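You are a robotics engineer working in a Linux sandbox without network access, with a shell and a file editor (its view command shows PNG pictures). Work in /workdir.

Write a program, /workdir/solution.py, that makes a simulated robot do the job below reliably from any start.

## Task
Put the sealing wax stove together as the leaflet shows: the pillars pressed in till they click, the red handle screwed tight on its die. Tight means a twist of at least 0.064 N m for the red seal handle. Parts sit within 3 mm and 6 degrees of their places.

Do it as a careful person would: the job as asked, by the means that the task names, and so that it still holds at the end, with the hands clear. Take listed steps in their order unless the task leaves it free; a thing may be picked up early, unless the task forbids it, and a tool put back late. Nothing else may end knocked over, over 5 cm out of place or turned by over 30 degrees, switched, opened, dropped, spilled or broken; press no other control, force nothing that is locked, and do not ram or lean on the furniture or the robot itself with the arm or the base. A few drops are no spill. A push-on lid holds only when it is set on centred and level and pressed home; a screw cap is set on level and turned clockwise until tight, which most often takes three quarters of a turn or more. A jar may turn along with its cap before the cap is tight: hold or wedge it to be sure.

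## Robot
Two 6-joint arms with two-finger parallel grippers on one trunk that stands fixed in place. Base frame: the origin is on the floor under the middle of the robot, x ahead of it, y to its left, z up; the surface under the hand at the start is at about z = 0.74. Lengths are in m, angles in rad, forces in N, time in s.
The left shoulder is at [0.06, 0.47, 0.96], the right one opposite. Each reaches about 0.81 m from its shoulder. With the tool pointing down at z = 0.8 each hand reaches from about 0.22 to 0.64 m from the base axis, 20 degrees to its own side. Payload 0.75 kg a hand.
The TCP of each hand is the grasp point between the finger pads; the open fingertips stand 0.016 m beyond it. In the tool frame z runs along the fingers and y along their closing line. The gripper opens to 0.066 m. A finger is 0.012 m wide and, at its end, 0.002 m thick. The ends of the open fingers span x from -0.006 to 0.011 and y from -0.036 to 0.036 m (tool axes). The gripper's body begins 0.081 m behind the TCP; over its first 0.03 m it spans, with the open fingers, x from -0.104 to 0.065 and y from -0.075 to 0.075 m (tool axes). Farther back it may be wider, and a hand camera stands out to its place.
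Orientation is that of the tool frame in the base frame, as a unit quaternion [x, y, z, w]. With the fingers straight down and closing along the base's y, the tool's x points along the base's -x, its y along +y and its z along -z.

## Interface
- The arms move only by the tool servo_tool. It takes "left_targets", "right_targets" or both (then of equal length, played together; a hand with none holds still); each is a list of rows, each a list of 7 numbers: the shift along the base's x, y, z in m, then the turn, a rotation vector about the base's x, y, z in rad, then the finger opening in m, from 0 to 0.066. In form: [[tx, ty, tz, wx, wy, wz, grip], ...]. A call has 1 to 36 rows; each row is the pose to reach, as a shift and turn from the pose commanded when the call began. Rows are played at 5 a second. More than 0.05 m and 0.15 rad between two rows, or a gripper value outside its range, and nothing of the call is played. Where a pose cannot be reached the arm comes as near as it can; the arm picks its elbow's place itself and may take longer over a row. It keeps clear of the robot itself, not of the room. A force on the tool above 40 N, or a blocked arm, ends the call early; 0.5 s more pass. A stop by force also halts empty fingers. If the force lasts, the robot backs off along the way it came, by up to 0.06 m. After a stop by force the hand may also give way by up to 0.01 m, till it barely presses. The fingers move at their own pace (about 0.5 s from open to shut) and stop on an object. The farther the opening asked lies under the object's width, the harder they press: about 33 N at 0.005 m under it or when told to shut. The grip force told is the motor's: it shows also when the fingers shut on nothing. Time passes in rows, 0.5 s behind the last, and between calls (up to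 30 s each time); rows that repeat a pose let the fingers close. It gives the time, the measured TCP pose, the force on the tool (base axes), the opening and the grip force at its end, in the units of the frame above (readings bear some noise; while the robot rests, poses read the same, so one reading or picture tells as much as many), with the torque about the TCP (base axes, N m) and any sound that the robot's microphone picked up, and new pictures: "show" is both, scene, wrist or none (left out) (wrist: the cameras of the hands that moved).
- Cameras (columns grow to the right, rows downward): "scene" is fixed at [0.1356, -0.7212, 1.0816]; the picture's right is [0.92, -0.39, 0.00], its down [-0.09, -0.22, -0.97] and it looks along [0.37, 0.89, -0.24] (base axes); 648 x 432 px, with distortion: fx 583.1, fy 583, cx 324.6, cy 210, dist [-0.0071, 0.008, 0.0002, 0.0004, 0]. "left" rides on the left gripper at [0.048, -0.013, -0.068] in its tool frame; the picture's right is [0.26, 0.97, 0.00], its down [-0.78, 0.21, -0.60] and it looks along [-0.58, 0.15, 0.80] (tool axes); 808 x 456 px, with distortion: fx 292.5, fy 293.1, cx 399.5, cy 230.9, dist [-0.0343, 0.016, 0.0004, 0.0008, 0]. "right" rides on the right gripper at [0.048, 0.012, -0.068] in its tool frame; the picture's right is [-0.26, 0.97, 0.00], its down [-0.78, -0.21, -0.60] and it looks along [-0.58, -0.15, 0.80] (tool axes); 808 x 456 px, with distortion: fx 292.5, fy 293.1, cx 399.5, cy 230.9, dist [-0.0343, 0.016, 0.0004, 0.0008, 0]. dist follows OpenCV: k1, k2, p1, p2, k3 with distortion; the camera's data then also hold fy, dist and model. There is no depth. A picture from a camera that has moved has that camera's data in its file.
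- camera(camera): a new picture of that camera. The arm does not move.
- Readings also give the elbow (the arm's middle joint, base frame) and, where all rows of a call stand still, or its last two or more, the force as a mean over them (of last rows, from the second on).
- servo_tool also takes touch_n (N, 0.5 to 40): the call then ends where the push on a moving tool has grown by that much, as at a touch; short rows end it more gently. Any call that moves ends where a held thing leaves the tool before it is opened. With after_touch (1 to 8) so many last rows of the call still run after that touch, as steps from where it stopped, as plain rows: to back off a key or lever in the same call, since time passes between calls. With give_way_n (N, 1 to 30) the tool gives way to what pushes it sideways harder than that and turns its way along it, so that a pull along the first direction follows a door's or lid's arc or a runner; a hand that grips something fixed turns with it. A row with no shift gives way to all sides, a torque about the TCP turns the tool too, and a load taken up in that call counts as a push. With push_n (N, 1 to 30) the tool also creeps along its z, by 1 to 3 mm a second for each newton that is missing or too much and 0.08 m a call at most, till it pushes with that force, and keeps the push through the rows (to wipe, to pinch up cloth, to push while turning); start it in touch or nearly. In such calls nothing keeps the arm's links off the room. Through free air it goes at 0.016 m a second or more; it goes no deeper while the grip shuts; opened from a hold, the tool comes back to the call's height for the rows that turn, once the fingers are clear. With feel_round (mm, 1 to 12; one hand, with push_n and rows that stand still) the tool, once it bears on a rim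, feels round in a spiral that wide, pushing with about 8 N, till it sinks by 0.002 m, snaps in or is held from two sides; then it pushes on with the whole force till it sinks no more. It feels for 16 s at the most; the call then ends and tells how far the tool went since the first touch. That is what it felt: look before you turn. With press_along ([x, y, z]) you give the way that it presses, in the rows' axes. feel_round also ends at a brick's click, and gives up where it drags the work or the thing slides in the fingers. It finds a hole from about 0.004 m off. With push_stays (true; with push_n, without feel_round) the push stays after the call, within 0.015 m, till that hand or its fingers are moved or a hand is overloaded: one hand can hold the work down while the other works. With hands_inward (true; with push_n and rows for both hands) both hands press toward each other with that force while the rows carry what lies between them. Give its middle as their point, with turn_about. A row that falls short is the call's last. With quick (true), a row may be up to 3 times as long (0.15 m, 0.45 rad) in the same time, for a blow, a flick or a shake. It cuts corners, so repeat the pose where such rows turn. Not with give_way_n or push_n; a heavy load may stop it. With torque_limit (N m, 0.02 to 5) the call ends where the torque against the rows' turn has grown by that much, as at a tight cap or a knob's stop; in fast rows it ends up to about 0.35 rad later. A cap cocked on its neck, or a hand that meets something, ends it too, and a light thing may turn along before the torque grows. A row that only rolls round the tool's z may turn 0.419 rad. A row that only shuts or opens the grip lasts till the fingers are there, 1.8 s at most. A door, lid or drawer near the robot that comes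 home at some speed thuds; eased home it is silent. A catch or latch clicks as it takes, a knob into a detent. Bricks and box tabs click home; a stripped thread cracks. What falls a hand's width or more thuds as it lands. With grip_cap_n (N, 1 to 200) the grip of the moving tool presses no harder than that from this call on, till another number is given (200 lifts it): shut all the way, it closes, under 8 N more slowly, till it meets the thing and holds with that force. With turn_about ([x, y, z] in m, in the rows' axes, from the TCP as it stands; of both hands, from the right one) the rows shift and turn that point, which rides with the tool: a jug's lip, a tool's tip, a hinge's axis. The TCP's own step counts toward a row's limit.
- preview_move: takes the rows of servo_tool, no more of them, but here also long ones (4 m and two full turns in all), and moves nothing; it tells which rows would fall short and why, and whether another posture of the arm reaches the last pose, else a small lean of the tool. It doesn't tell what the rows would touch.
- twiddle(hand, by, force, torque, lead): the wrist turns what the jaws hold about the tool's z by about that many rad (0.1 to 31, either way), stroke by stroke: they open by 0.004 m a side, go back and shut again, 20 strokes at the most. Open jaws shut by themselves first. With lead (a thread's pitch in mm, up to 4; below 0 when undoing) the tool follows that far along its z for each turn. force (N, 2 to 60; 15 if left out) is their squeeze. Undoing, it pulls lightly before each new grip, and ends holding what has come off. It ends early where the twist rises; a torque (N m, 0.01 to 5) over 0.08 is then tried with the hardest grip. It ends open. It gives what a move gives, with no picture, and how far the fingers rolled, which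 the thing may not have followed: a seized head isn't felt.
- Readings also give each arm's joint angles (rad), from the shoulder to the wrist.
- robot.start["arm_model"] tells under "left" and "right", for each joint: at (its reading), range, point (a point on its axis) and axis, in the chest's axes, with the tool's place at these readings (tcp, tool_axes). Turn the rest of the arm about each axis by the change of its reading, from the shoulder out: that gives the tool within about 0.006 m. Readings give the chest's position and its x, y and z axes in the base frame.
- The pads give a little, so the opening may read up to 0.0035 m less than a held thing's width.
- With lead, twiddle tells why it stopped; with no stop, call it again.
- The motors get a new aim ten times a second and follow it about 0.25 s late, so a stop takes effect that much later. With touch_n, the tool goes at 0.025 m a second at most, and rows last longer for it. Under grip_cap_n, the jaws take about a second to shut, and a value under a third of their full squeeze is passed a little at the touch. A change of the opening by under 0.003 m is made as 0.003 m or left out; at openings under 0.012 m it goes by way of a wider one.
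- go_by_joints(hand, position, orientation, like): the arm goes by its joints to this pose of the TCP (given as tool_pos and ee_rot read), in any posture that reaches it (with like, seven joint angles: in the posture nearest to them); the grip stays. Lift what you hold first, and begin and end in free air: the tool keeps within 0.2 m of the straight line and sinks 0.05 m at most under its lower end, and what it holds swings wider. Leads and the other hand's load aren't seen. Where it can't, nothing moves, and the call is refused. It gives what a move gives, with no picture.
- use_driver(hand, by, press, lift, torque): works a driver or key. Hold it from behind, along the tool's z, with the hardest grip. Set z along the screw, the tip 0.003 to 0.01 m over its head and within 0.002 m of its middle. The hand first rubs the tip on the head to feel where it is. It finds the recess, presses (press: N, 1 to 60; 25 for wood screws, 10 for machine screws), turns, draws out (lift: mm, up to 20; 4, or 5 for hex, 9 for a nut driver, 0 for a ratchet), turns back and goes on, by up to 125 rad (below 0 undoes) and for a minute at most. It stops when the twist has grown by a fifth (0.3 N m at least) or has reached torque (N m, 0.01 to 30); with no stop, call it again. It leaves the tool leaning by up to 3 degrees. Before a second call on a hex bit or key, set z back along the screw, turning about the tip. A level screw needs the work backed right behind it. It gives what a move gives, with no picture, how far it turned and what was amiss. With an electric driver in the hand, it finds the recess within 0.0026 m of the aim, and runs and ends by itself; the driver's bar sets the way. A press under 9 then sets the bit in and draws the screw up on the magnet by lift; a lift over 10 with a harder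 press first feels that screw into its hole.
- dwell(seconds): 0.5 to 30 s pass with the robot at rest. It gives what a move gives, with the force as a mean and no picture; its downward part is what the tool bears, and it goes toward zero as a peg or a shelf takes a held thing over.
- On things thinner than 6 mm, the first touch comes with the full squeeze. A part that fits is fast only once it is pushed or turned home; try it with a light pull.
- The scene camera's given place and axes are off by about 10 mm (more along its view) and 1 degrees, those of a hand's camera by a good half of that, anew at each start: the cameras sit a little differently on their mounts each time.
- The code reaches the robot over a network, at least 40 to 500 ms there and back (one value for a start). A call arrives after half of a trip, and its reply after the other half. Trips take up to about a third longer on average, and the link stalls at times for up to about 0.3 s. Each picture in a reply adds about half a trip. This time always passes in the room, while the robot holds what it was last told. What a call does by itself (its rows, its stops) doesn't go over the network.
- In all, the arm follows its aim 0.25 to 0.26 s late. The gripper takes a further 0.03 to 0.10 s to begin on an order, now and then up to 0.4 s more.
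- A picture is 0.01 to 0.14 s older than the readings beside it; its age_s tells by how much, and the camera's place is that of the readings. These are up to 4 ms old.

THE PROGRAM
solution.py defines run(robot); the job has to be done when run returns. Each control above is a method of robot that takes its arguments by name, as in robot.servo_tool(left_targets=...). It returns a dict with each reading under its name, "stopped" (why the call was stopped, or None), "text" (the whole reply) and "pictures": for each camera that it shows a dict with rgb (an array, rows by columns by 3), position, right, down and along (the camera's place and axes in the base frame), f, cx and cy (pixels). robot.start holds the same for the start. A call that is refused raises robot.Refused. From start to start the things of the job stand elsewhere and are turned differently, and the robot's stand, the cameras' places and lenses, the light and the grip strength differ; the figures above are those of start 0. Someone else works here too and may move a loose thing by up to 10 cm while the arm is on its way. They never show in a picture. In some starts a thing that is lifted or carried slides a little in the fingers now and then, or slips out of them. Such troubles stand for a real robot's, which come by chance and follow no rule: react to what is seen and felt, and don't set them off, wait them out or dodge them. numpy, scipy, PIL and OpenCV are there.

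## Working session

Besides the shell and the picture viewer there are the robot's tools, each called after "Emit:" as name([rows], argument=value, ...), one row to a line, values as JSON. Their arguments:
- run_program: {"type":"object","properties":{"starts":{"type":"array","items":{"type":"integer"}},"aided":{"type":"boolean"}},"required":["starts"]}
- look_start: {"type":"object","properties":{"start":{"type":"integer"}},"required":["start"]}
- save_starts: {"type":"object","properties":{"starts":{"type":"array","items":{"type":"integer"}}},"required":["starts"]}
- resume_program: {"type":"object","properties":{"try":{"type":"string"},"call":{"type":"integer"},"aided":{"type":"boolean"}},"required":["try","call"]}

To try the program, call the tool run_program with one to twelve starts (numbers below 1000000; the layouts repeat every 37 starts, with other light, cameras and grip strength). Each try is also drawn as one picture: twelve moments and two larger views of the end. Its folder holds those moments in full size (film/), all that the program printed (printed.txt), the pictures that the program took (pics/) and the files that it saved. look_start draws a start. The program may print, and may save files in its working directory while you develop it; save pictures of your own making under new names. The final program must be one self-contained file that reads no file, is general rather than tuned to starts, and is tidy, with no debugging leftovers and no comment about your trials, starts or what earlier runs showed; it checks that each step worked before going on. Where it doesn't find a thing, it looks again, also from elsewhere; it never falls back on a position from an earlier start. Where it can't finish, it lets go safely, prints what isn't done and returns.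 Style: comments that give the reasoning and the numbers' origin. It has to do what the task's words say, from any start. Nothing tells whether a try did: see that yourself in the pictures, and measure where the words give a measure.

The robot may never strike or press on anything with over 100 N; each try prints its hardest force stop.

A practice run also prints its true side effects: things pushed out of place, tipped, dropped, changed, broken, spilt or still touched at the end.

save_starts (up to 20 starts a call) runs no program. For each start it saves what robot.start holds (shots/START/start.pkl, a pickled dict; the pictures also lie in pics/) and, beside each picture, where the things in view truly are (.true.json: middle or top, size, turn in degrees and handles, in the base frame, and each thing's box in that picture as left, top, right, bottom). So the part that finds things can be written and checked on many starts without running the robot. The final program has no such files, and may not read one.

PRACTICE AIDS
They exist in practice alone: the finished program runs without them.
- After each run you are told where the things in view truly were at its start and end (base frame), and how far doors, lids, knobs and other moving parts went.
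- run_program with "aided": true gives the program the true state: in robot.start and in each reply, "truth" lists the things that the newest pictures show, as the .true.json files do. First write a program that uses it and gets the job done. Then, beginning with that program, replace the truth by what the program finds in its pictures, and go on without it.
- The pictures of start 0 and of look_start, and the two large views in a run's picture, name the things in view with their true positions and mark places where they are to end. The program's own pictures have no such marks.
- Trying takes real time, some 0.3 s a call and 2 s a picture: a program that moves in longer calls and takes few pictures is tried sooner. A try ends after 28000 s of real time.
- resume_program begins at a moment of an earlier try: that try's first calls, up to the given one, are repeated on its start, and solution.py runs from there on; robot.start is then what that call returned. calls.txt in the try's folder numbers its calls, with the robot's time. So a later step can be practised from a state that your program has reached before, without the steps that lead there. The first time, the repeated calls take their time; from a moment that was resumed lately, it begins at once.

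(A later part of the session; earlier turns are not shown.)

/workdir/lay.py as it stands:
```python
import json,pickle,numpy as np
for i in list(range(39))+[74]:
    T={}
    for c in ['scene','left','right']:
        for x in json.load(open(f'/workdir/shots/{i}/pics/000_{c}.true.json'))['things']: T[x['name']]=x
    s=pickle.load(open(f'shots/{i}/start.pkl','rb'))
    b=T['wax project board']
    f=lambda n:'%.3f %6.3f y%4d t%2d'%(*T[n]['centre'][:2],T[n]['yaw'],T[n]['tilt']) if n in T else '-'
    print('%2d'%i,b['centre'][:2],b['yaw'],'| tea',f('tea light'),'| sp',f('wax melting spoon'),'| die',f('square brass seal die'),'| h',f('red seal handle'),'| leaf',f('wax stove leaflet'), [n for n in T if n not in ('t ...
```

```bash
cd /workdir; cat dev/m_arm.py dev/x_base.py dev/x_4.py dev/lg.py
```

```text
from m_kin import *
# ------------------------------------------------------------ moving one hand

OPEN = 0.066
ROWS_A_CALL = 36
STIFFNESS = np.array([43, 265, 227, 10, 37, 10])  # N m per rad, of each joint


class Play:
    """How far each joint rests from its command: sag, and friction either way.

    lag = sag * lever + bias - way * (friction + loaded * |lever|), where way is
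    the sign of the joint's last movement.  The four figures per joint start from
    measured means (mrad) and are learnt from every free move.
    """

    MEAN = np.array([[0, 0, 1.5, 0], [27, 0, 4, 14], [9, 0, 3, 6],
                     [4, 0, 3, 0], [4, 0, 4, 0], [0, 0, 3, 0]]) * 1e-3
    SIGMA = np.array([[0, 1, 1, 0], [8, 4, 3, 5], [5, 3, 3, 3],
                      [4, 2, 2, 1], [4, 2, 2, 1], [0, 2, 2, 0]]) * 1e-3
    SCATTER = 3e-3

    def __init__(self, chain):
        self.chain, self.figures = chain, self.MEAN.copy()
        self.cov = np.array([np.diag(s ** 2) for s in self.SIGMA])

    def terms(self, q, way):
        lever = self.chain.levers(q)
        return np.c_[lever, np.ones(6), -way, -way * np.abs(lever)]

    def lag(self, q, way):
        return (self.terms(q, way) * self.figures).sum(1)

    def learn(self, q, way, lag):
        for j, h in enumerate(self.terms(q, way)):
            miss = lag[j] - h @ self.figures[j]
            if abs(way[j]) == 1 and abs(miss) < 0.03:
                gain = self.cov[j] @ h / (h @ self.cov[j] @ h + self.SCATTER ** 2)
                self.figures[j] += gain * miss
                self.cov[j] += np.diag(self.SIGMA[j] ** 2) * 0.01 - np.outer(gain, h @ self.cov[j])


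def between(A, B, shift, turn):
    """Poses from A (left out) to B in steps of at most this shift and turn."""
    d = change(A, B)
    n = max(1, int(np.ceil(max(norm(d[:3]) / shift, norm(d[3:]) / turn))))
    return [nudged(A, d * k / n) for k in range(1, n + 1)]


class Hand:
    """One arm with its gripper and camera.  T is where the tool truly is."""

    def __init__(self, robot, name):
        self.robot, self.name = robot, name
        start = robot.start
        self.chain = Chain(start["arm_model"][name], np.array(start["chest position"]))
        self.q, self.held, self.grip = None, None, OPEN
        self.take_in(start)
        self.error, self.play = PoseError(self.chain, self.q), Play(self.chain)
        self.command = self.read
        self.mount = None

    def take_in(self, reply):
        self.reply = reply
        R = Rotation.from_quat(reply[self.name + "_ee_rot"]).as_matrix()
        self.read = pose(reply[self.name + "_tool_pos"], R)
        self.q = self.chain.inverse(self.read, self.q)
        self.opening = reply[self.name + "_grip_width"]
        self.force = np.array(reply.get(self.name + "_mean force") or reply[self.name + "_contact_force"])

    @property
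    def T(self):
        return nudged(self.read, self.error.at(self.q))

    def joints_for(self, T, like):
        """The joint readings at which the tool truly lies at T."""
        q = self.chain.inverse(T, like)
        for _ in range(2):
            q = self.chain.inverse(nudged(T, -self.error.at(q)), q)
        return q

    def send(self, commands, grip=None, **options):
        """Play these commanded poses, in as many calls as it takes; tells what stopped them."""
        self.grip = self.grip if grip is None else float(np.clip(grip, 0, OPEN))
        poses = []
        for C in commands:
            poses += between(poses[-1] if poses else self.command, C, 0.048, 0.145)
        for k in range(0, len(poses), ROWS_A_CALL):
            batch = poses[k:k + ROWS_A_CALL]
            rows = [[*map(float, change(self.command, C)), self.grip] for C in batch]
            self.take_in(self.robot.servo_tool(**{self.name + "_targets": rows}, **options))
            if self.reply["stopped"]:
                # A stop leaves the command on the rows' line, abreast of the tool.
                line = [C for A, B in zip([self.command] + batch, batch) for C in between(A, B, MM / 2, 0.005)]
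                self.command = min(line, key=lambda C: norm(change(C, self.read) * (1, 1, 1, .1, .1, .1)))
                return self.reply["stopped"]
            self.command = batch[-1]
            if "out of reach" in self.reply["text"]:
                self.guess_command()
                return "out of reach"
        return None

    def guess_command(self, push=(0, 0, 0)):
        self.command = self.commanded(self.q, np.zeros(6), push)

    def commanded(self, q, way, push=(0, 0, 0)):
        """The pose to command for the joints to read q while the tool pushes with this force."""
        torque = self.chain.jacobian(q)[:3].T @ push
        return self.chain.forward(q - self.play.lag(q, way) + torque / STIFFNESS)

    def follow(self, path, hold=1, pushes=None, free=True, **options):
        """Play joint angles, leading each joint by its sag and friction."""
        start, way, commands = self.q, np.zeros(6), []
        for k, (before, q) in enumerate(zip([start] + path, path)):
            way = np.clip(way + (q - before) / 0.002, -1, 1)
            commands.append(self.commanded(q, way, np.zeros(3) if pushes is None else pushes[k]))
        stopped = self.send(commands + commands[-1:] * hold, **options)
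        if free and pushes is None and not stopped:
            moved = (np.abs(self.q - start) > 0.01) * way
            self.play.learn(self.q, moved, self.q - self.chain.inverse(self.command, self.q))
        return stopped

    def line(self, waypoints, step):
        """Joint angles that take the tool straight through these true poses."""
        path, here, q = [], self.T, self.q
        for goal in waypoints:
            for T in between(here, goal, step, 4 * step):
                q = self.joints_for(T, q)
                path.append(q)
            here = goal
        return path

    def move(self, *waypoints, step=0.03, **options):
        return self.follow(self.line(waypoints, step), **options)

    def swing(self, T):
        """Go by the joints through free air; this also fixes the command anew."""
        q = self.joints_for(T, np.zeros(6))
        C = self.chain.forward(q - self.play.lag(q, np.sign(q - self.q)))
        self.take_in(self.robot.go_by_joints(hand=self.name, position=C[:3, 3].tolist(),
                                             orientation=Rotation.from_matrix(C[:3, :3]).as_quat().tolist()))
        self.command = C

    def heading(self, p):
        return np.arctan2(*(p - self.chain.shoulder)[1::-1])

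    def calibrate(self, picture):
        view = View(picture)
        self.mount, share = find_mount(view, inv(self.read) @ view.told, self.opening)
        return share

    def look(self, landmarks, blockers=()):
        """Take a picture, and correct the hand's pose by the landmarks in it."""
        reply = self.robot.camera(camera=self.name)
        if self.name + "_tool_pos" in reply:
            self.take_in(reply)
        view = View(reply["pictures"][self.name])
        view.hidden = finger_mask(view, self.mount, self.opening)
        cov, T = self.error.advance(self.q), self.T
        view.T, pivot = T @ self.mount, T[:3, 3]

        def sample(v):
            return visible_edges(v, landmarks, blockers)

        if np.sqrt(np.diag(cov)[3:]).max() > 0.8 * DEG:
            starts = likely_poses([view], sample, view, cov, pivot, 3)
            fit = best_fit([view], sample, view, starts, cov, (12, 6, 3, 2), pivot)
        else:
            fit = fit_pose([view], sample, view, view.T, cov, (8, 4, 2), pivot)
        view.fit = fit
        if fit.share > 0.4:
            self.error.correct(change(self.read, view.T @ inv(self.mount)), fit.info)
        else:
            view.T = T @ self.mount
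        return view
from m_arm import *
import pickle, time
U6=np.repeat([MM,DEG],3)
np.set_printoptions(precision=2,suppress=True,linewidth=190)
class Log:
    def __init__(s, robot):
        s.r=robot; s.rec=[]; s.Refused=robot.Refused; s.start=robot.start
        s.rec.append(('start',{},s.pack(robot.start),{}))
        s.truth={}; s.note(robot.start)
    def note(s,o):
        s.last=o
        if o.get('truth'):
            s.things=o['truth']
            for t in o['truth']: s.truth[t['name']]=t
    def pack(s,o):
        o=dict(o)
        if 'pictures' in o:
            P={}
            for c,p in o['pictures'].items():
                p=dict(p); p['png']=cv2.imencode('.png',p.pop('rgb')[:,:,::-1])[1].tobytes(); P[c]=p
            o['pictures']=P
        for c in ('left','right','scene'): o.pop(c,None)
        return o
    def tag(s,**k): s.rec[-1][3].update(k)
    def __getattr__(s,n):
        f=getattr(s.r,n)
        def g(**k):
            o=f(**k); s.rec.append((n,k,s.pack(o),{})); s.note(o); return o
        return g
    def save(s): pickle.dump(s.rec,open('log.pkl','wb'))
class X:
    def __init__(s,robot):
        s.r=Log(robot); r=s.r
        s.O=pose(np.array(r.truth['wax project board']['centre'])*[1,1,0]+[.05,-.02,.747])
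        s.fix=fixtures()
        s.pillars=[Body('pillar',shape_of('pillar'),pose(np.array([x,y,3])*MM)) for x,y in RACK_SLOTS]
        s.hob=Body('hob',shape_of('hob'),pose(np.array([*HOB_RAILS,12])*MM))
        for b in s.fix+s.pillars+[s.hob]: b.T=s.O@b.T
        s.marks=s.fix+s.pillars+[s.hob]
        s.L,s.R=Hand(r,'left'),Hand(r,'right')
        for h in (s.L,s.R):
            print('mount',h.calibrate(r.start['pictures'][h.name]),h.mount[:3,3]/MM)
    def W(s,*p): return apply(s.O,np.array(p,float)*MM)
    def at(s,h,p,lean,roll=0,dh=0,heading=None):
        p=np.array(p,float); R=leaning(h.heading(p)+dh*DEG if heading is None else heading*DEG,lean*DEG,roll*DEG)
        return pose(p-R[:,0]*PAD_X,R)
    def look(s,h,blockers=()):
        T=h.T; v=h.look(s.marks,blockers); s.r.tag(cam=v.T,tool=h.T,hand=h.name,mount=h.mount)
        print('%3d look'%(len(s.r.rec)-1),h.name,'%d %.2f'%(v.fit.count,v.fit.share),'innov',change(T,h.T)/U6,'err',h.error.at(h.q)/U6); return v
    def rep(s,h,T,tag=''):
        s.r.tag(cmd=h.command,tool=h.T,hand=h.name,want=T)
        print('%3d'%(len(s.r.rec)-1),tag,'t%.1f'%h.reply['time'],'off',change(T,h.T)/U6,'lag',np.round((h.q-h.chain.inverse(h.command,h.q))*1e3).astype(int),'F',h.force,'g',h.opening,(h.reply['stopped'] or '')[:150])
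    def go(s,h,*T,tag='',**k):
        st=h.move(*T,**k); s.rep(h,T[-1],tag); return st
    def swing(s,h,T): h.swing(T); s.rep(h,T,'swing')
    def grab(s,h,P,G,opening,up=.06,marks=True,**k):
        s.go(h,shifted(G,[0,0,up+.02]),shifted(G,[0,0,up*.5]),grip=opening); s.look(h)
        s.go(h,G,step=.01)
        if norm(change(G,h.T)[:3])>.001: s.go(h,G)
        if P in s.marks: s.marks.remove(P)
        h.send([h.commanded(h.q,np.zeros(6))]*3,grip=0,**k); s.rep(h,G,'shut')
        h.held=P; T=P.T; y=h.T[:3,1]; h.hold=inv(h.T)@shifted(T,y*(y@(G[:3,3]-h.T[:3,3]))*-1)
    def see(s,h,sig=(1,2)):
        P=h.held; P.T=h.T@h.hold; v=s.look(h,[P]); P.T=h.T@h.hold
        f=fit_pose([v],lambda v:visible_edges(v,[P],[]),P,P.T,spread(*sig),(8,4,2),h.T[:3,3])
        print('      part',f.count,'%.2f'%f.share,'moved',change(h.T@h.hold,P.T,h.T[:3,3])/U6,'foot',apply(inv(s.O),P.T[:3,3])/MM,'axis',P.T[:2,2]/DEG,s.near(h))
        s.r.tag(part=P.T,kind=P.name); h.hold=inv(h.T)@P.T; return v
    def near(s,h): return [(t['name'][-8:],apply(inv(s.O),t['centre'])/MM,t['tilt'],t['yaw']) for t in s.r.things if norm(t['centre']-h.T[:3,3])<.04 and 'base' not in t['name'] and 'board' not in t['name']]
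    def foot(s,h,p,tag=''):
        T=h.T@h.hold; s.rep(h,h.T,tag); print('         foot off',(T[:3,3]-p)/MM,'axis',T[:2,2]/DEG,[l for l in h.reply['text'].split('\n') if 'sound' in l or 'click' in l or 'touch' in l or 'heard' in l]); return T[:3,3]-p
def run(robot):
    x=X(robot)
    try: body(x)
    finally: x.r.save()
from x_base import *
def body(x):
    L,R,r=x.L,x.R,x.r
    x.swing(R,x.at(R,[.30,-.25,.95],10))
    x.swing(L,x.at(L,[.42,.2,.95],10)); x.look(L)
    for i,(lean,hh) in enumerate(((20,.040),(20,.034),(20,.034),(35,.034))):
        P=x.pillars[i]; hole=x.W(STOVE[0]+CORNERS[i][0],STOVE[1]+CORNERS[i][1],18)
        G=x.at(L,P.T[:3,3]+[0,0,hh],lean); x.grab(L,P,G,.03,up=.07)
        x.go(L,shifted(G,[0,0,.014]),step=.007,hold=0); x.go(L,shifted(G,[0,0,.075]))
        def over(dz,dxy=(0,0)):
            T=x.at(L,hole,lean); Rr=turn_onto(T[:3,:3]@L.hold[:3,2],EZ)@T[:3,:3]
            return pose(hole+[*dxy,dz]-Rr@L.hold[:3,3],Rr)
        x.go(L,over(.07),over(.012)); x.see(L)
        x.go(L,over(.003)); x.see(L)
        def press(F,z=-.008):
            path=L.line([over(z)],.002); n=len(path); path+=path[-1:]*4
            L.follow(path,pushes=[np.array([0,0,-F*min(1,(k+1)/(n+3))]) for k in range(len(path))],hold=2); x.foot(L,hole,'press %d'%F)
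        if i in(0,3):
            if i==0:
                rng=np.random.default_rng(1)
                for k in range(4):
                    d=rng.normal(0,.001,2)
                    for j in range(2): x.go(L,over(.003,d),tag='direct')
                for k in range(4):
                    d=rng.normal(0,.001,2); q=L.joints_for(over(.003,d),L.q)
                    for j in range(2):
                        if j: q=q+L.joints_for(over(.003,d),L.q)-L.q
                        sg=np.array([1,1,-1,1,-1,1.])
                        L.send([L.commanded(q,sg*a) for a in(1.6,1.6,-1.4,-1.4,1.1,1.1,-.8,-.8,.5,-.3,0)]); x.rep(L,over(.003,d),'dither')
            for k in range(5):
                L.move(over(.003),over(-.004),step=.003,free=False); e=x.foot(L,hole,'peck')
                if e[2]<-.002: break
                if k==0: x.see(L)
                L.move(over(.004)); x.foot(L,hole,'up')
            if i==0:
                L.send([L.command]*15,push_n=20,press_along=[0,0,-1]); x.foot(L,hole,'push_n')
            else:
                press(10); press(20)
        if i==1:
            L.move(over(.003,(.002,0)),over(-.002,(.002,0)),step=.003,free=False); x.foot(L,hole,'touch')
            L.send([L.command]*3,push_n=20,feel_round=3,press_along=[0,0,-1]); x.foot(L,hole,'feel')
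        if i==2:
            L.move(over(.003,(.002,0)),over(-.002,(.002,0)),step=.003,free=False); x.foot(L,hole,'touch')
            a=np.arange(24)*np.pi/4; path=[L.joints_for(over(-.001,(.0022*(1-k/24))*np.array([np.cos(b),np.sin(b)])),L.q) for k,b in enumerate(a)]
            L.follow(path,pushes=[np.array([0,0,-2.])]*24); x.foot(L,hole,'spiral')
            press(10); press(20)
        x.see(L)
        if i<2: L.guess_command((0,0,-20))
        L.send([L.commanded(L.q,np.zeros(6))]*2); x.foot(L,hole,'relax')
        L.send([L.command]*3,grip=.024); x.rep(L,L.T,'open'); L.held=None
        T=shifted(L.T,[0,0,.06]); x.go(L,T); x.look(L); print([(apply(inv(x.O),t['centre'])/MM,t['tilt']) for t in r.things if 'pillar' in t['name']])
        x.swing(L,shifted(T,[-.02,.05,.03]))
import pickle,cv2,numpy as np,glob
from scipy.spatial.transform import Rotation as Rot
np.set_printoptions(precision=4,suppress=True,linewidth=170)
def rundir(n): return sorted(glob.glob(f'/workdir/runs/{n:03d}_*'))[0]
def load(n): return pickle.load(open(rundir(n)+'/log.pkl','rb'))
def img(p): return cv2.imdecode(np.frombuffer(p['png'],np.uint8),1)
def mont(ims,cols,path,labels=None,scale=1):
    ims=[cv2.resize(i,None,fx=scale,fy=scale,interpolation=cv2.INTER_CUBIC if scale>1 else cv2.INTER_AREA) for i in ims]
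    h=max(i.shape[0] for i in ims); w=max(i.shape[1] for i in ims); rows=-(-len(ims)//cols)
    M=np.zeros((h*rows,w*cols,3),np.uint8)
    for k,i in enumerate(ims):
        y,x=k//cols*h,k%cols*w
        M[y:y+i.shape[0],x:x+i.shape[1]]=i if i.ndim==3 else i[...,None]
        if labels is not None: cv2.putText(M,str(labels[k]),(x+4,y+16),0,.55,(0,255,255),1,cv2.LINE_AA)
    cv2.imwrite('/workdir/v/'+path,M)
def pic(L,k,h=None):
    P=L[k][2]['pictures']; return img(P[h or next(iter(P))])
def gam(i,g=.6): return (255*(i/255.)**g).astype(np.uint8)
def sheet(n,ks,cols,name,scale=1,g=.7):
    L=load(n); mont([gam(pic(L,k),g) for k in ks],cols,name,ks,scale)
```

```bash
cd /workdir; cat dev/o1.py dev/o2.py | head -80; python lay.py | head -60; ls runs/007*; cat runs/007*/printed.txt | head -90
```

```text
from lg import *
from m_arm import *
U6=np.repeat([MM,DEG],3)
def VV(L,k):
    P=L[k][2]['pictures']; p=dict(P[next(iter(P))]); p['rgb']=img(p)[:,:,::-1]; v=View(p)
    if 'cam' in L[k][3]: v.T=L[k][3]['cam']
    return v
def plane(v,T,ex,ey,x,y,s=5,g=10,c=(0,0,0),gm=.5):
    xs=np.arange(x[0],x[1],1/s); ys=np.arange(y[0],y[1],1/s)
    X=apply(T,(np.array(c)+xs[None,:,None]*ex+ys[:,None,None]*ey)*MM)
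    im=(255*(v.colours(v.project(X))[:,:,::-1].clip(0,255)/255)**gm).astype(np.uint8).copy()
    for a in range(-400,400,g):
        for b in range(-400,400,g):
            if x[0]<a<x[1] and y[0]<b<y[1]: cv2.circle(im,(int((a-x[0])*s),int((b-y[0])*s)),1,(0,255,255),-1)
        if a%(2*g)==0:
            if x[0]<a<x[1]: cv2.putText(im,str(a),(int((a-x[0])*s)-8,12),0,.4,(0,0,255))
            if y[0]<a<y[1]: cv2.putText(im,str(a),(0,int((a-y[0])*s)+4),0,.4,(0,0,255))
    return im
def draw(v,bodies,blockers=(),z=1,box=None,g=.7,col=(0,255,255),pts=None):
    im=gam(v.rgb[:,:,::-1],g); x0,y0,x1,y1=box or (0,0,v.width,v.height)
    M=np.float32([[z,0,-x0*z],[0,z,-y0*z]]); im=cv2.warpAffine(im,M,(int((x1-x0)*z),int((y1-y0)*z)),flags=cv2.INTER_CUBIC)
    X=visible_edges(v,bodies,blockers,3)[0] if bodies else np.zeros((0,3))
    if pts is not None: X=np.vstack([X,pts])
    for u in (v.project(X)-(x0,y0))*z: cv2.circle(im,(int(round(u[0])),int(round(u[1]))),1 if z>2 else 0,col,-1)
    return im
def around(v,p,r):
    u=v.project(np.array(p,float)); return (int(u[0]-r),int(u[1]-r),int(u[0]-r)+2*r,int(u[1]-r)+2*r)
if __name__=='__main__':
    L=load(6); ims=[]
    for k,ex,c in((20,EX,(0,0,0)),(17,EY,(0,0,0))):
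        v=VV(L,k); T=L[k][3]['other']; print(apply(inv(T),v.eye)/MM)
        ims.append(plane(v,T,ex,EZ,(-115,85),(-200,30),4,c=c))
    mont(ims,2,'a.png')
from o1 import *
from scipy.optimize import least_squares
from scipy.spatial import cKDTree
O=pose([.505,.03,.747])
L4=load(4); T4=pickle.load(open('T4b.pkl','rb')); L6=load(6)
def mounts(L):
    M={}
    for h in('left','right'):
        st=L[0][2]; p=dict(st['pictures'][h]); p['rgb']=img(p)[:,:,::-1]; v=View(p)
        M[h]=find_mount(v,inv(pose(st[h+'_tool_pos'],Rot.from_quat(st[h+'_ee_rot']).as_matrix()))@v.told,.066)[0]
    return M
M=mounts(L4)
def V4(k):
    h='left' if 'left_targets' in L4[k][1] else 'right'
    p=dict(L4[k][2]['pictures'][h]); p['rgb']=img(p)[:,:,::-1]; v=View(p); v.T=T4[k].copy(); v.hidden=finger_mask(v,M[h],.066); v.k=k; return v
def V6(k):
    v=VV(L6,k); v.T=inv(O)@v.T; v.hidden=finger_mask(v,M[L6[k][3]['hand']],.066); v.k=600+k; return v
def shapefit(views,make,p0,sig,reaches=(8,5,3,2,2),blockers=(),camsig=(.3,.1)):
    names=list(p0); p0=np.array([p0[n] for n in names],float); s=np.array([sig.get(n,3) for n in names]); n=len(p0)
    T0=[v.T.copy() for v in views]; x=np.r_[p0,np.zeros(6*len(views))]; cs=np.tile(np.repeat(camsig,3),len(views))
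    def setup(x):
        B=make(dict(zip(names,x[:n])))
        for i,v in enumerate(views): v.T=nudged(T0[i],x[n+6*i:n+6*i+6]*U6,B[0].T[:3,3])
        return B
    for reach in reaches:
        B=setup(x); obs=[]
        for v in views:
            X,T=visible_edges(v,B,blockers,3)
            if len(X)<5: obs.append(None); continue
            m=Matches(v,X,T,reach); w=m.trust/(1+(m.offset/(.5*reach))**2)**2; b=w.argmax(1); i=np.arange(len(b)); ok=w[i,b]>.05
            obs.append((m.uv[ok]+m.normal[ok]*m.offset[i,b][ok,None],m.normal[ok],np.sqrt(m.trust[i,b][ok]),m.uv[ok]))
        def res(x):
            B=setup(x); r=[]
            for v,o in zip(views,obs):
                if o is None: continue
                X,T=joined([b.edges(v.eye,.0007) for b in B]); uv=v.project(X); t=unit(v.project(X+1e-4*T)-uv); nn=np.c_[-t[:,1],t[:,0]]
                f=lambda n:np.c_[n[:,0]**2-n[:,1]**2,2*n[:,0]*n[:,1]]*6
                j=cKDTree(np.c_[uv,f(nn)]).query(np.c_[o[3],f(o[1])])[1]
                r.append(((o[0]-uv[j])*nn[j]).sum(1)*np.sign((nn[j]*o[1]).sum(1))*o[2])
            return np.concatenate(r)
        for it in range(2):
            r=res(x); J=np.array([(res(x+.05*e)-r)/.05 for e in np.eye(len(x))]).T; J[np.abs(J)>30]=0
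            w=1/(1+(r/(.3*reach))**2)/3; P=np.diag(1/np.r_[s,cs]**2)
            H=(J.T*w)@J+P; x=x-np.linalg.solve(H,(J.T*w)@r+P@(x-np.r_[p0,0*cs]))
    print('med res %.2f'%np.median(np.abs(r)),len(r),' '.join('%s=%.2f(%.2f)'%a for a in zip(names,x,np.sqrt(np.diag(np.linalg.inv(H))))))
    return setup(x),dict(zip(names,x))
def lying(p,pre=''): return pose(np.array([p['x'],p['y'],p['z']])*MM,turn_z(p['yaw']*DEG)@turn_y(p['tilt']*DEG))
 0 [0.455, 0.1] -90.0 | tea 0.284  0.318 y 158 t15 | sp 0.576 -0.116 y  10 t 8 | die 0.327 -0.184 y 157 t 0 | h 0.287  0.041 y 129 t92 | leaf - []
 1 [0.555, 0.05] -90.0 | tea 0.380  0.009 y-156 t13 | sp 0.520 -0.256 y 163 t 6 | die 0.559 -0.168 y   3 t 0 | h 0.509 -0.050 y  63 t83 | leaf - []
 2 [0.455, 0.05] -90.0 | tea 0.334  0.283 y-111 t 0 | sp 0.387 -0.244 y  64 t 6 | die 0.474 -0.199 y -25 t 0 | h 0.387 -0.019 y  67 t83 | leaf - []
 3 [0.455, 0.05] -90.0 | tea 0.356  0.001 y-145 t 0 | sp 0.322 -0.228 y 159 t 9 | die 0.309 -0.157 y -88 t 0 | h 0.368 -0.112 y  54 t83 | leaf 0.779  0.125 y -82 t 0 []
 4 [0.505, 0.05] -90.0 | tea 0.493  0.364 y 134 t 0 | sp 0.411 -0.126 y -80 t 0 | die 0.674 -0.262 y -17 t23 | h 0.719 -0.193 y 158 t82 | leaf - []
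 5 [0.455, 0.05] -90.0 | tea 0.301  0.262 y-123 t 0 | sp 0.335 -0.137 y -40 t 6 | die 0.393 -0.042 y  50 t 0 | h 0.602 -0.126 y 149 t83 | leaf - []
 6 [0.505, 0.1] -90.0 | tea 0.504  0.245 y  81 t 0 | sp 0.438 -0.035 y 126 t 6 | die 0.524 -0.193 y -68 t 0 | h 0.381 -0.128 y-170 t83 | leaf - []
 7 [0.505, 0.05] -90.0 | tea 0.484  0.375 y  44 t 0 | sp 0.411 -0.158 y-164 t 6 | die 0.655 -0.220 y 167 t 0 | h 0.570 -0.299 y-129 t92 | leaf - []
 8 [0.455, 0.1] -90.0 | tea 0.348  0.091 y  38 t 0 | sp 0.401 -0.151 y 102 t 0 | die 0.282 -0.031 y  93 t21 | h 0.483 -0.157 y  73 t83 | leaf 0.783  0.154 y -82 t 0 []
 9 [0.455, 0.05] -90.0 | tea 0.319  0.067 y-113 t 0 | sp 0.316 -0.097 y  69 t 6 | die 0.601 -0.270 y 108 t 0 | h 0.422 -0.155 y -60 t82 | leaf - []
10 [0.455, 0.05] -90.0 | tea 0.370  0.383 y 137 t 0 | sp 0.545 -0.286 y -57 t10 | die 0.348 -0.019 y  -5 t 0 | h 0.550 -0.151 y  63 t83 | leaf - []
11 [0.455, 0.1] -90.0 | tea 0.324  0.050 y-148 t 0 | sp 0.409 -0.132 y-120 t31 | die 0.563 -0.213 y-126 t 0 | h 0.392  0.044 y -83 t83 | leaf - []
12 [0.505, 0.05] -90.0 | tea 0.462  0.377 y  81 t 0 | sp 0.394 -0.018 y  -9 t 6 | die 0.477 -0.200 y   2 t 0 | h 0.643 -0.115 y   1 t81 | leaf - []
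13 [0.455, 0.05] -90.0 | tea 0.353  0.291 y 175 t 0 | sp 0.311 -0.132 y  84 t 6 | die 0.610 -0.209 y  57 t 0 | h 0.443 -0.232 y  88 t83 | leaf - []
14 [0.455, 0.1] -90.0 | tea 0.342  0.413 y 136 t 0 | sp 0.317 -0.116 y -38 t 2 | die 0.484 -0.062 y 103 t 0 | h 0.596 -0.048 y -61 t83 | leaf - []
15 [0.455, 0.05] -90.0 | tea 0.320  0.031 y 145 t 0 | sp 0.314 -0.165 y -34 t 2 | die 0.442 -0.175 y  32 t 0 | h 0.630 -0.228 y  26 t92 | leaf 0.743  0.082 y -91 t 0 []
16 [0.455, 0.05] -90.0 | tea 0.341  0.276 y-111 t 0 | sp 0.306 -0.116 y 123 t10 | die 0.602 -0.101 y -98 t 0 | h 0.512 -0.299 y-140 t92 | leaf - []
17 [0.505, 0.05] -90.0 | tea 0.352  0.045 y-175 t 0 | sp 0.465 -0.067 y  99 t 6 | die 0.521 -0.146 y -63 t 0 | h 0.640 -0.235 y-140 t83 | leaf - []
18 [0.455, 0.05] -90.0 | tea 0.354  0.018 y -52 t 0 | sp 0.365 -0.128 y -79 t 0 | die 0.464 -0.202 y 152 t 0 | h 0.281 -0.030 y 160 t88 | leaf - []
19 [0.455, 0.1] -90.0 | tea 0.363  0.427 y-107 t 0 | sp 0.431 -0.155 y  83 t 6 | die 0.277 -0.073 y -89 t 0 | h 0.628 -0.127 y -12 t92 | leaf 0.771  0.190 y -84 t 0 []
20 [0.455, 0.05] -90.0 | tea 0.372  0.254 y  49 t 0 | sp 0.450 -0.153 y  81 t 6 | die 0.313 -0.081 y-158 t 0 | h 0.569 -0.303 y -53 t92 | leaf 0.755  0.075 y -97 t 0 []
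21 [0.455, 0.05] -90.0 | tea 0.388  0.020 y  43 t 0 | sp 0.449 -0.244 y-108 t 7 | die 0.516 -0.267 y  82 t 0 | h 0.624 -0.089 y -76 t92 | leaf - []
22 [0.455, 0.05] -90.0 | tea 0.495  0.168 y -78 t 0 | sp 0.338 -0.147 y  77 t 6 | die 0.405 -0.060 y-102 t 0 | h 0.665 -0.155 y-145 t83 | leaf - []
23 [0.455, 0.05] -90.0 | tea 0.368  0.307 y  27 t 0 | sp 0.547 -0.300 y 151 t 2 | die 0.605 -0.059 y  49 t 0 | h 0.405 -0.251 y -36 t83 | leaf - []
24 [0.455, 0.05] -90.0 | tea 0.280  0.277 y -78 t13 | sp 0.310 -0.107 y  10 t 2 | die 0.384 -0.003 y  91 t 0 | h 0.616 -0.134 y -25 t75 | leaf - []
25 [0.455, 0.05] -90.0 | tea 0.458  0.374 y -32 t 0 | sp 0.341 -0.107 y  23 t 6 | die 0.438 -0.262 y -87 t 0 | h 0.624 -0.076 y  50 t75 | leaf - []
26 [0.455, 0.1] -90.0 | tea 0.291  0.334 y -40 t23 | sp 0.385 -0.147 y  40 t 0 | die 0.543 -0.260 y  75 t 0 | h 0.369  0.015 y  53 t83 | leaf 0.757  0.065 y -87 t 0 []
27 [0.505, 0.15] -90.0 | tea 0.354  0.336 y 116 t 0 | sp 0.387 -0.014 y -34 t 6 | die 0.518 -0.181 y  -6 t 0 | h 0.523  0.002 y -29 t83 | leaf - []
28 [0.455, 0.05] -90.0 | tea 0.362  0.291 y  33 t 0 | sp 0.378 -0.188 y-168 t 0 | die 0.317 -0.067 y   0 t 0 | h 0.344 -0.022 y  24 t83 | leaf - []
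29 [0.455, 0.05] -90.0 | tea 0.422  0.354 y-105 t 0 | sp 0.353 -0.148 y  93 t 6 | die 0.317 -0.022 y -19 t 0 | h 0.600 -0.111 y  62 t83 | leaf - []
30 [0.455, 0.05] -90.0 | tea 0.492  0.351 y -52 t 0 | sp 0.506 -0.281 y 175 t 6 | die 0.446 -0.177 y -31 t 0 | h 0.623 -0.103 y   2 t75 | leaf - []
31 [0.555, 0.05] -90.0 | tea 0.382  0.145 y -69 t14 | sp 0.506 -0.010 y -86 t 6 | die 0.551 -0.237 y  56 t 0 | h 0.431 -0.014 y  58 t83 | leaf - []
32 [0.455, 0.05] -90.0 | tea 0.380  0.016 y-163 t 0 | sp 0.370 -0.163 y -43 t 0 | die 0.536 -0.250 y-134 t 0 | h 0.622 -0.039 y   4 t75 | leaf - []
33 [0.555, 0.1] -90.0 | tea 0.429  0.070 y-135 t 0 | sp 0.565 -0.099 y 116 t 6 | die 0.478 -0.081 y  11 t 0 | h 0.690 -0.213 y  37 t83 | leaf - []
34 [0.505, 0.1] -90.0 | tea 0.486  0.445 y  67 t22 | sp 0.494 -0.192 y -60 t 6 | die 0.596 -0.217 y 109 t 0 | h 0.363 -0.148 y 159 t80 | leaf - []
35 [0.455, 0.05] -90.0 | tea 0.458  0.398 y-166 t18 | sp 0.329 -0.200 y   0 t 2 | die 0.628 -0.182 y -12 t19 | h 0.305 -0.035 y 157 t82 | leaf - []
36 [0.455, 0.05] -90.0 | tea 0.328  0.337 y 140 t 0 | sp 0.393 -0.157 y-105 t 0 | die 0.493 -0.095 y  96 t 0 | h 0.454 -0.259 y 135 t83 | leaf - []
37 [0.455, 0.1] -90.0 | tea 0.284  0.318 y 158 t15 | sp 0.576 -0.116 y  10 t 8 | die 0.327 -0.184 y 157 t 0 | h 0.287  0.041 y 129 t92 | leaf - []
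38 [0.555, 0.05] -90.0 | tea 0.380  0.009 y-156 t13 | sp 0.520 -0.256 y 163 t 6 | die 0.559 -0.168 y   3 t 0 | h 0.509 -0.050 y  63 t83 | leaf - []
74 [0.455, 0.1] -90.0 | tea 0.284  0.318 y 158 t15 | sp 0.576 -0.116 y  10 t 8 | die 0.327 -0.184 y 157 t 0 | h 0.287  0.041 y 129 t92 | leaf - []
calls.txt
film
film.png
log.pkl
pics
printed.txt
solution.py
mount 0.9431423429360387 [ 41.07  -3.9  -59.01]
mount 0.9289926691169422 [ 49.05  12.31 -71.56]
  1 swing t3.0 off [ 0.11 -0.03 -0.45 -0.24  0.05  0.19] lag [ 2 22 -2  1  7  1] F [7.  7.3 1.5] g 0.0661 
  2 swing t4.5 off [-0.85 -0.96  0.25  0.16  0.27 -0.01] lag [-4  7 -6  3 13 -5] F [ 0.5 -1.9  4.8] g 0.0661 
  3 look left 774 0.78 innov [ 0.31  2.39 -0.92  0.13  0.89 -0.95] err [ 0.31  2.39 -0.92  0.13  0.89 -0.95]
  4  t7.7 off [-0.08  0.04 -1.89 -0.07 -0.02  0.12] lag [-1  8  1 -3 -1  1] F [ 1.1 -0.8  3.8] g 0.03 
  5 look left 504 0.71 innov [-0.5  -0.65  0.14  0.07 -0.14 -0.15] err [ 0.08  2.15 -1.27  0.36  0.62 -0.83]
  6  t9.9 off [ 0.14 -1.21  2.31  0.02 -0.17  0.02] lag [ -5   4  -1   9   5 -11] F [ 1.7 -0.8  3.3] g 0.03 
  7  t11.1 off [-0.56 -1.01  0.72  0.05 -0.04  0.04] lag [ -5   4   2   8   5 -11] F [-0.9 -0.4  4.4] g 0.03 
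  8 shut t12.5 off [-0.56 -0.8   0.61  0.16 -0.07  0.06] lag [ 0 19  7  5  1 -5] F [-0.3   0.31  0.31] g 0.0106 
  9  t13.6 off [-0.38  0.1  -0.61  0.04 -0.03  0.02] lag [-2 33 16  6 -6 -6] F [ 1.5 -2.9 -8.5] g 0.0106 
 10  t15.2 off [-0.75  0.87 -2.12  0.14  0.2   0.09] lag [ 0 34 19  4 -6 -6] F [ 1.4  0.2 -8.2] g 0.0106 
 11  t18.0 off [-1.78  0.73  1.59  0.02 -0.08 -0.15] lag [ 0 -2 17  3 -2 -1] F [ 1.8 -2.5  4.3] g 0.0106 
 12 look left 426 0.81 innov [-0.11  0.21 -0.04 -0.04  0.09 -0.06] err [ 0.45  2.9  -1.75  0.39  0.71 -0.97]
      part 110 0.82 moved [-0.34  0.16  0.33  0.19 -0.71  0.02] foot [19.29 30.22 31.86] axis [-0.7  -0.17] [('s pillar', array([19., 30., 62.]), 1, 76.0)]
 13  t19.6 off [-0.64  1.69 -1.27  0.19  0.03 -0.25] lag [ 0  0 30  3 -6  1] F [-13.6  11.5   1.6] g 0.0106 
 14 look left 383 0.83 innov [-0.03 -0.28  0.09 -0.   -0.05 -0.  ] err [ 0.4   2.62 -1.61  0.37  0.66 -0.97]
      part 110 0.75 moved [-0.11  0.01  0.07  0.01 -0.03  0.01] foot [20.25 30.58 19.9 ] axis [-0.05 -0.2 ] [('s pillar', array([20., 30., 50.]), 0, 76.0)]
 15 direct t21.3 off [-0.42 -0.5  -0.31 -0.19 -0.   -0.05] lag [ -1   1  29   0 -10   4] F [-14.5  11.9   1. ] g 0.0106 
 16 direct t22.5 off [ 1.78 -0.72  4.36  0.12 -0.26 -0.24] lag [ 0 12 11  1  8  5] F [-13.3  12.2  -0.4] g 0.0106 
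 17 direct t23.6 off [ 0.89  1.03 -1.42 -0.23 -0.11 -0.04] lag [ 5  1 17 -1 -9  7] F [-0.5  0.9  2.5] g 0.0106 
 18 direct t24.8 off [ 0.19  0.42  0.19 -0.01  0.17 -0.05] lag [ 3 16 18 -7  2  6] F [-10.3   9.6  -1. ] g 0.0106 
 19 direct t26.0 off [ 0.71 -0.22  0.77  0.24 -0.16  0.02] lag [-2 44  5  4  5 -4] F [ 9.9 -8.8 -7. ] g 0.0106 
 20 direct t27.2 off [ 0.81 -0.23  1.27  0.13 -0.12  0.  ] lag [-1 44  5  7  5 -4] F [ 8.5 -9.2 -6.1] g 0.0106 
 21 direct t28.3 off [ 0.76 -1.07  2.67 -0.23 -0.11 -0.04] lag [ 1 41  7  1  3  1] F [ 18.4 -16.5  -5.7] g 0.0106 
 22 direct t29.5 off [ 1.06  0.65 -0.53  0.21 -0.29 -0.11] lag [ 0  9 10  3 -3  2] F [ 4.1 -3.6  3.2] g 0.0106 
 23 dither t32.5 off [ 0.25 -0.38 -0.91 -0.04  0.06 -0.04] lag [ 0 26 12 -2  0  2] F [ 2.8 -3.1 -2.1] g 0.0103 
 24 dither t35.5 off [ 0.15  0.02 -1.01 -0.06  0.07  0.07] lag [ 1 28 11 -4 -1  2] F [ 6.6 -5.5 -2.4] g 0.0103 
 25 dither t38.5 off [ 0.49 -0.33 -0.71  0.08  0.02 -0.13] lag [ 0 26  9  0  3  2] F [-2.2  2.  -2.1] g 0.0103 
 26 dither t41.4 off [-1.22  0.17 -0.5  -0.09  0.32  0.04] lag [ 0 25 13 -6  3  4] F [-2.2  1.7 -1.7] g 0.0103 
 27 dither t44.4 off [-0.85  1.3  -1.91  0.17 -0.01  0.  ] lag [ 0 20 26  3 -7 -1] F [-5.2  4.6 -2.9] g 0.0103 
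 28 dither t47.5 off [ 1.66 -1.83  1.18 -0.44  0.09  0.13] lag [ 1 26 11 -5 -2  1] F [ 0.6 -0.4 -1.2] g 0.0103 
 29 dither t50.5 off [-0.   -0.17 -1.81 -0.04  0.06 -0.03] lag [ 0 26 15 -2 -3  1] F [ 0.8  0.3 -3.2] g 0.0106 
 30 dither t53.5 off [ 2.02 -1.79  4.86 -0.33 -0.33  0.04] lag [ 0 24  3 -2  2  1] F [ 6.5 -5.1 -0.5] g 0.0106 
 31 peck t55.5 off [ 0. -0.  0.  0.  0.  0.] lag [ 0  9  4  0  7 -1] F [-5.3  4.8  3.5] g 0.0106 
         foot off [-0.63  0.56 -6.17] axis [ 0.32 -0.3 ] []
 32 push_n t59.2 off [-0. -0.  0.  0.  0.  0.] lag [  0  46  -6   1 -72  -3] F [-6.11  5.29 15.14] g 0.0053 
         foot off [  9.25  -8.29 -21.2 ] axis [-1.86  1.61] []
 33 look left 392 0.70 innov [ 0.05  0.19  0.29  0.02 -0.08 -0.08] err [ 0.55  2.95 -1.43  0.44  0.53 -1.  ]
      part 89 0.26 moved [-0.76  0.13  0.04  0.12  1.27  0.04] foot [28.69 21.13 -2.84] axis [-0.67  1.47] [('s pillar', array([19., 31., 41.]), 6, 79.0)]
 34 relax t61.1 off [ 0. -0.  0.  0.  0.  0.] lag [  1  22   9  -3 -41   4] F [-7.4  5.3 -0.3] g 0.0046 
         foot off [ 16.18 -15.16 -15.44] axis [-2.63  3.29] []
 35 open t63.0 off [0. 0. 0. 0. 0. 0.] lag [  1  22   6  -2 -45   3] F [-7.52  6.68  0.5 ] g 0.0243 
 36  t64.5 off [ 8.91 -7.16  7.99 -2.03 -2.41 -0.08] lag [  1  46   2  -2 -41   4] F [ 1.4 -2.1 -5.7] g 0.0243 
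 37 look left 247 0.91 innov [-0.2  -0.04  0.09 -0.02  0.04  0.01] err [ 0.56  2.67 -1.7   0.49  0.51 -0.99]
[(array([-80., 210.,  33.]), 0), (array([-80., 270.,  33.]), 0), (array([21., 29., 41.]), 0), (array([-10., 270.,  33.]), 0)]
 38 swing t66.4 off [ 2.65 -1.29  4.48 -0.26 -0.37  0.13] lag [-1 41 -4  5  5 -5] F [ 14.4 -11.2  -2.3] g 0.0243 
 39  t69.0 off [ 1.88 -1.47  1.04 -0.04 -0.23 -0.02] lag [-3  3  1  1  1 -2] F [ 1.4 -1.6  4.2] g 0.0304 
 40 look left 645 0.67 innov [-0.27 -0.43 -0.26  0.01  0.1  -0.03] err [ 0.08  2.5  -1.33  0.43  0.7  -0.75]
 41  t71.2 off [ 0.14 -0.43 -0.    0.12 -0.21  0.01] lag [ -4   2   5  16  -3 -17] F [ 2.  -1.4  3.6] g 0.0304 
 42 shut t72.6 off [ 0.55 -0.21  0.09  0.24 -0.36 -0.18] lag [ 0 16  7  7 -2 -2] F [ 1.7  -0.58  0.1 ] g 0.0103 
 43  t73.8 off [-0.52  0.15  0.6   0.01 -0.17 -0.14] lag [-2 28 14  6 -4 -3] F [ 2.1 -1.8 -8.6] g 0.0103 
 44  t75.3 off [-1.61  0.81 -1.37  0.09  0.21  0.15] lag [-1 28 17  5 -2 -7] F [ 1.5  0.  -8. ] g 0.0103 
 45  t78.0 off [-1.47  0.37  1.28  0.07  0.28 -0.29] lag [ 2 -2 11 -4  6  8] F [-0.6  0.9  2.7] g 0.0103 
 46 look left 372 0.74 innov [ 0.01  0.14  0.22  0.01 -0.01  0.06] err [ 0.21  2.85 -1.33  0.4   0.67 -0.83]
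      part 106 0.82 moved [-0.57  0.43  0.27  0.05 -0.7   0.  ] foot [19.23 72.02 31.75] axis [-0.43 -0.12] [('s pillar', array([19., 72., 61.]), 0, 91.0)]
 47  t79.7 off [-1.65  0.94 -2.59  0.22  0.41  0.1 ] lag [-2  3 18  3  3 -4] F [-12.5   9.3   1.6] g 0.0103 
 48 look left 348 0.73 innov [ 0.15  0.11 -0.01  0.03 -0.03  0.01] err [ 0.34  2.95 -1.3   0.41  0.64 -0.82]
      part 106 0.67 moved [-0.09  0.09  0.09 -0.06 -0.17 -0.01] foot [19.28 72.24 18.51] axis [ 0.21 -0.19] [('s pillar', array([20., 72., 48.]), 1, 91.0)]
 49 touch t81.9 off [ 0.  0. -0.  0.  0.  0.] lag [-4 10  6  6 10 -8] F [-6.5  5.3  3.8] g 0.0106 
         foot off [ 0.29  0.06 -5.16] axis [ 0.5 -0.4] []
 50 feel t99.5 off [-0.  0. -0.  0.  0.  0.] lag [ -5  -9  67  12 -79 -31] F [ 1.03 -0.43 10.72] g 0.0106 
         foot off [ 1.   -1.09 -9.04] axis [-1.44  1.35] ['the left tool went since the first touch: [-0.0009, 0.0008, -0.0023]']
 51 look left 328 0.70 innov [-0.32  0.43 -0.11  0.1   0.08  0.03] err [ 0.07  3.44 -1.52  0.55  0.69 -0.77]
      part 104 0.26 moved [ 0.02 -0.02  0.46 -0.39 -0.91  0.01] foot [22.19 70.15  9.27] axis [-2.27  1.64] [('s pillar', array([21., 71., 41.]), 0, 98.0)]
 52 relax t101.2 off [-0.  0.  0.  0.  0.  0.] lag [  1  20   6   4 -26  15] F [-3.3  3.6 -3.7] g 0.0106 
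         foot off [ 8.22 -5.01 -4.08] axis [-4.01  2.47] []
 53 open t102.8 off [ 0. -0.  0.  0.  0.  0.] lag [ -1  21  -2   2 -30  16] F [-2.01  2.05 -3.28] g 0.0243 
 54  t104.3 off [10.5  -9.67 15.77 -2.25 -3.01 -0.82] lag [  0  37 -12  -3 -35  16] F [ 0.7 -0.1 -7.6] g 0.0243 
 55 look left 319 0.50 innov [ 0.37  0.89 -0.14  0.06 -0.07 -0.02] err [ 0.61  4.06 -2.04  0.67  0.57 -0.83]
[(array([26., 68., 41.]), 0), (array([-80., 270.,  33.]), 0), (array([25., 26., 41.]), 0), (array([-10., 270.,  33.]), 0)]
 56 swing t106.1 off [ 2.23  0.05  2.04  0.01 -0.31  0.16] lag [ 0 36  0 10  3 -7] F [ 12.6 -10.1  -2.3] g 0.0243 
 57  t108.7 off [ 2.87  1.19 -0.84  0.03 -0.08  0.09] lag [ 3  7 -2 -2  1  4] F [ 1.4 -0.1  4.7] g 0.0304 
 58 look left 343 0.76 innov [-0.34 -0.62 -0.08 -0.1  -0.01  0.01] err [-0.4   1.98 -1.43  0.22  0.69 -0.74]
 59  t110.9 off [ 0.25 -0.18 -0.27 -0.05 -0.23  0.25] lag [  0   3   6   5  -6 -10] F [ 1.9 -0.9  3.9] g 0.0304 
 60 shut t112.3 off [ 0.06 -0.58 -0.47 -0.05 -0.23  0.25] lag [-1 17  6  3 -2 -4] F [ 3.91 -1.51  0.44] g 0.0103 
 61  t113.7 off [-1.09 -0.9  -0.28 -0.25  0.04  0.19] lag [-2 30 11 -2 -5 -3] F [ 5.4 -2.4 -8. ] g 0.0103 
 62  t115.3 off [-3.61  0.77 -2.82  0.14  0.48  0.07] lag [-2 29 19  0 -3 -6] F [ 0.7  0.4 -8.2] g 0.0103 
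 63  t118.4 off [-3.81 -2.03 -1.07  0.15  0.37 -0.09] lag [-5  4  7  1  4 -7] F [ 1.7 -2.2  3.3] g 0.0103 
 64 look left 440 0.13 innov [ 0.  0.  0.  0. -0.  0.] err [ 0.43  2.98 -1.45  0.43  0.6  -0.87]
      part 101 0.81 moved [-0.27  0.14  0.26 -0.28 -0.42  0.02] foot [-25.05  27.04  29.19] axis [-0.05  0.13] [('s pillar', array([-25.,  27.,  59.]), 0, 67.0)]
 65  t120.1 off [-3.78  0.22 -2.77  0.36  0.26 -0.02] lag [ -6   3  21   6  -1 -10] F [-8.2  7.7  3.4] g 0.0103 
 66 look left 382 0.09 innov [ 0.  0.  0.  0. -0.  0.] err [ 0.43  3.   -1.42  0.43  0.61 -0.86]
      part 101 0.71 moved [ 0.    0.02 -0.    0.07  0.05 -0.  ] foot [-24.96  29.49  18.25] axis [ 0.32 -0.42] [('s pillar', array([-24.,  29.,  48.]), 1, 67.0)]
 67 touch t122.5 off [-0.  0. -0.  0.  0.  0.] lag [-6  1  3  4 14 -5] F [-9.5  8.4  8.5] g 0.0106 
         foot off [-0.61 -1.56  0.04] axis [ 0.24 -0.31] []
 68 spiral t128.3 off [ 0.  0. -0.  0.  0.  0.] lag [ 0 15 10 -5 -3  5] F [ 3.8 -1.9  1.7] g 0.0106 
         foot off [-0.95 -0.52  0.01] axis [0.14 0.11] []
 69 press 10 t131.3 off [0. 0. 0. 0. 0. 0.] lag [  0 -19 -11  -5  -5   7] F [-5.17  4.73 16.24] g 0.0103 
         foot off [-1.65  0.53 -7.63] axis [ 0.49 -0.29] []
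```

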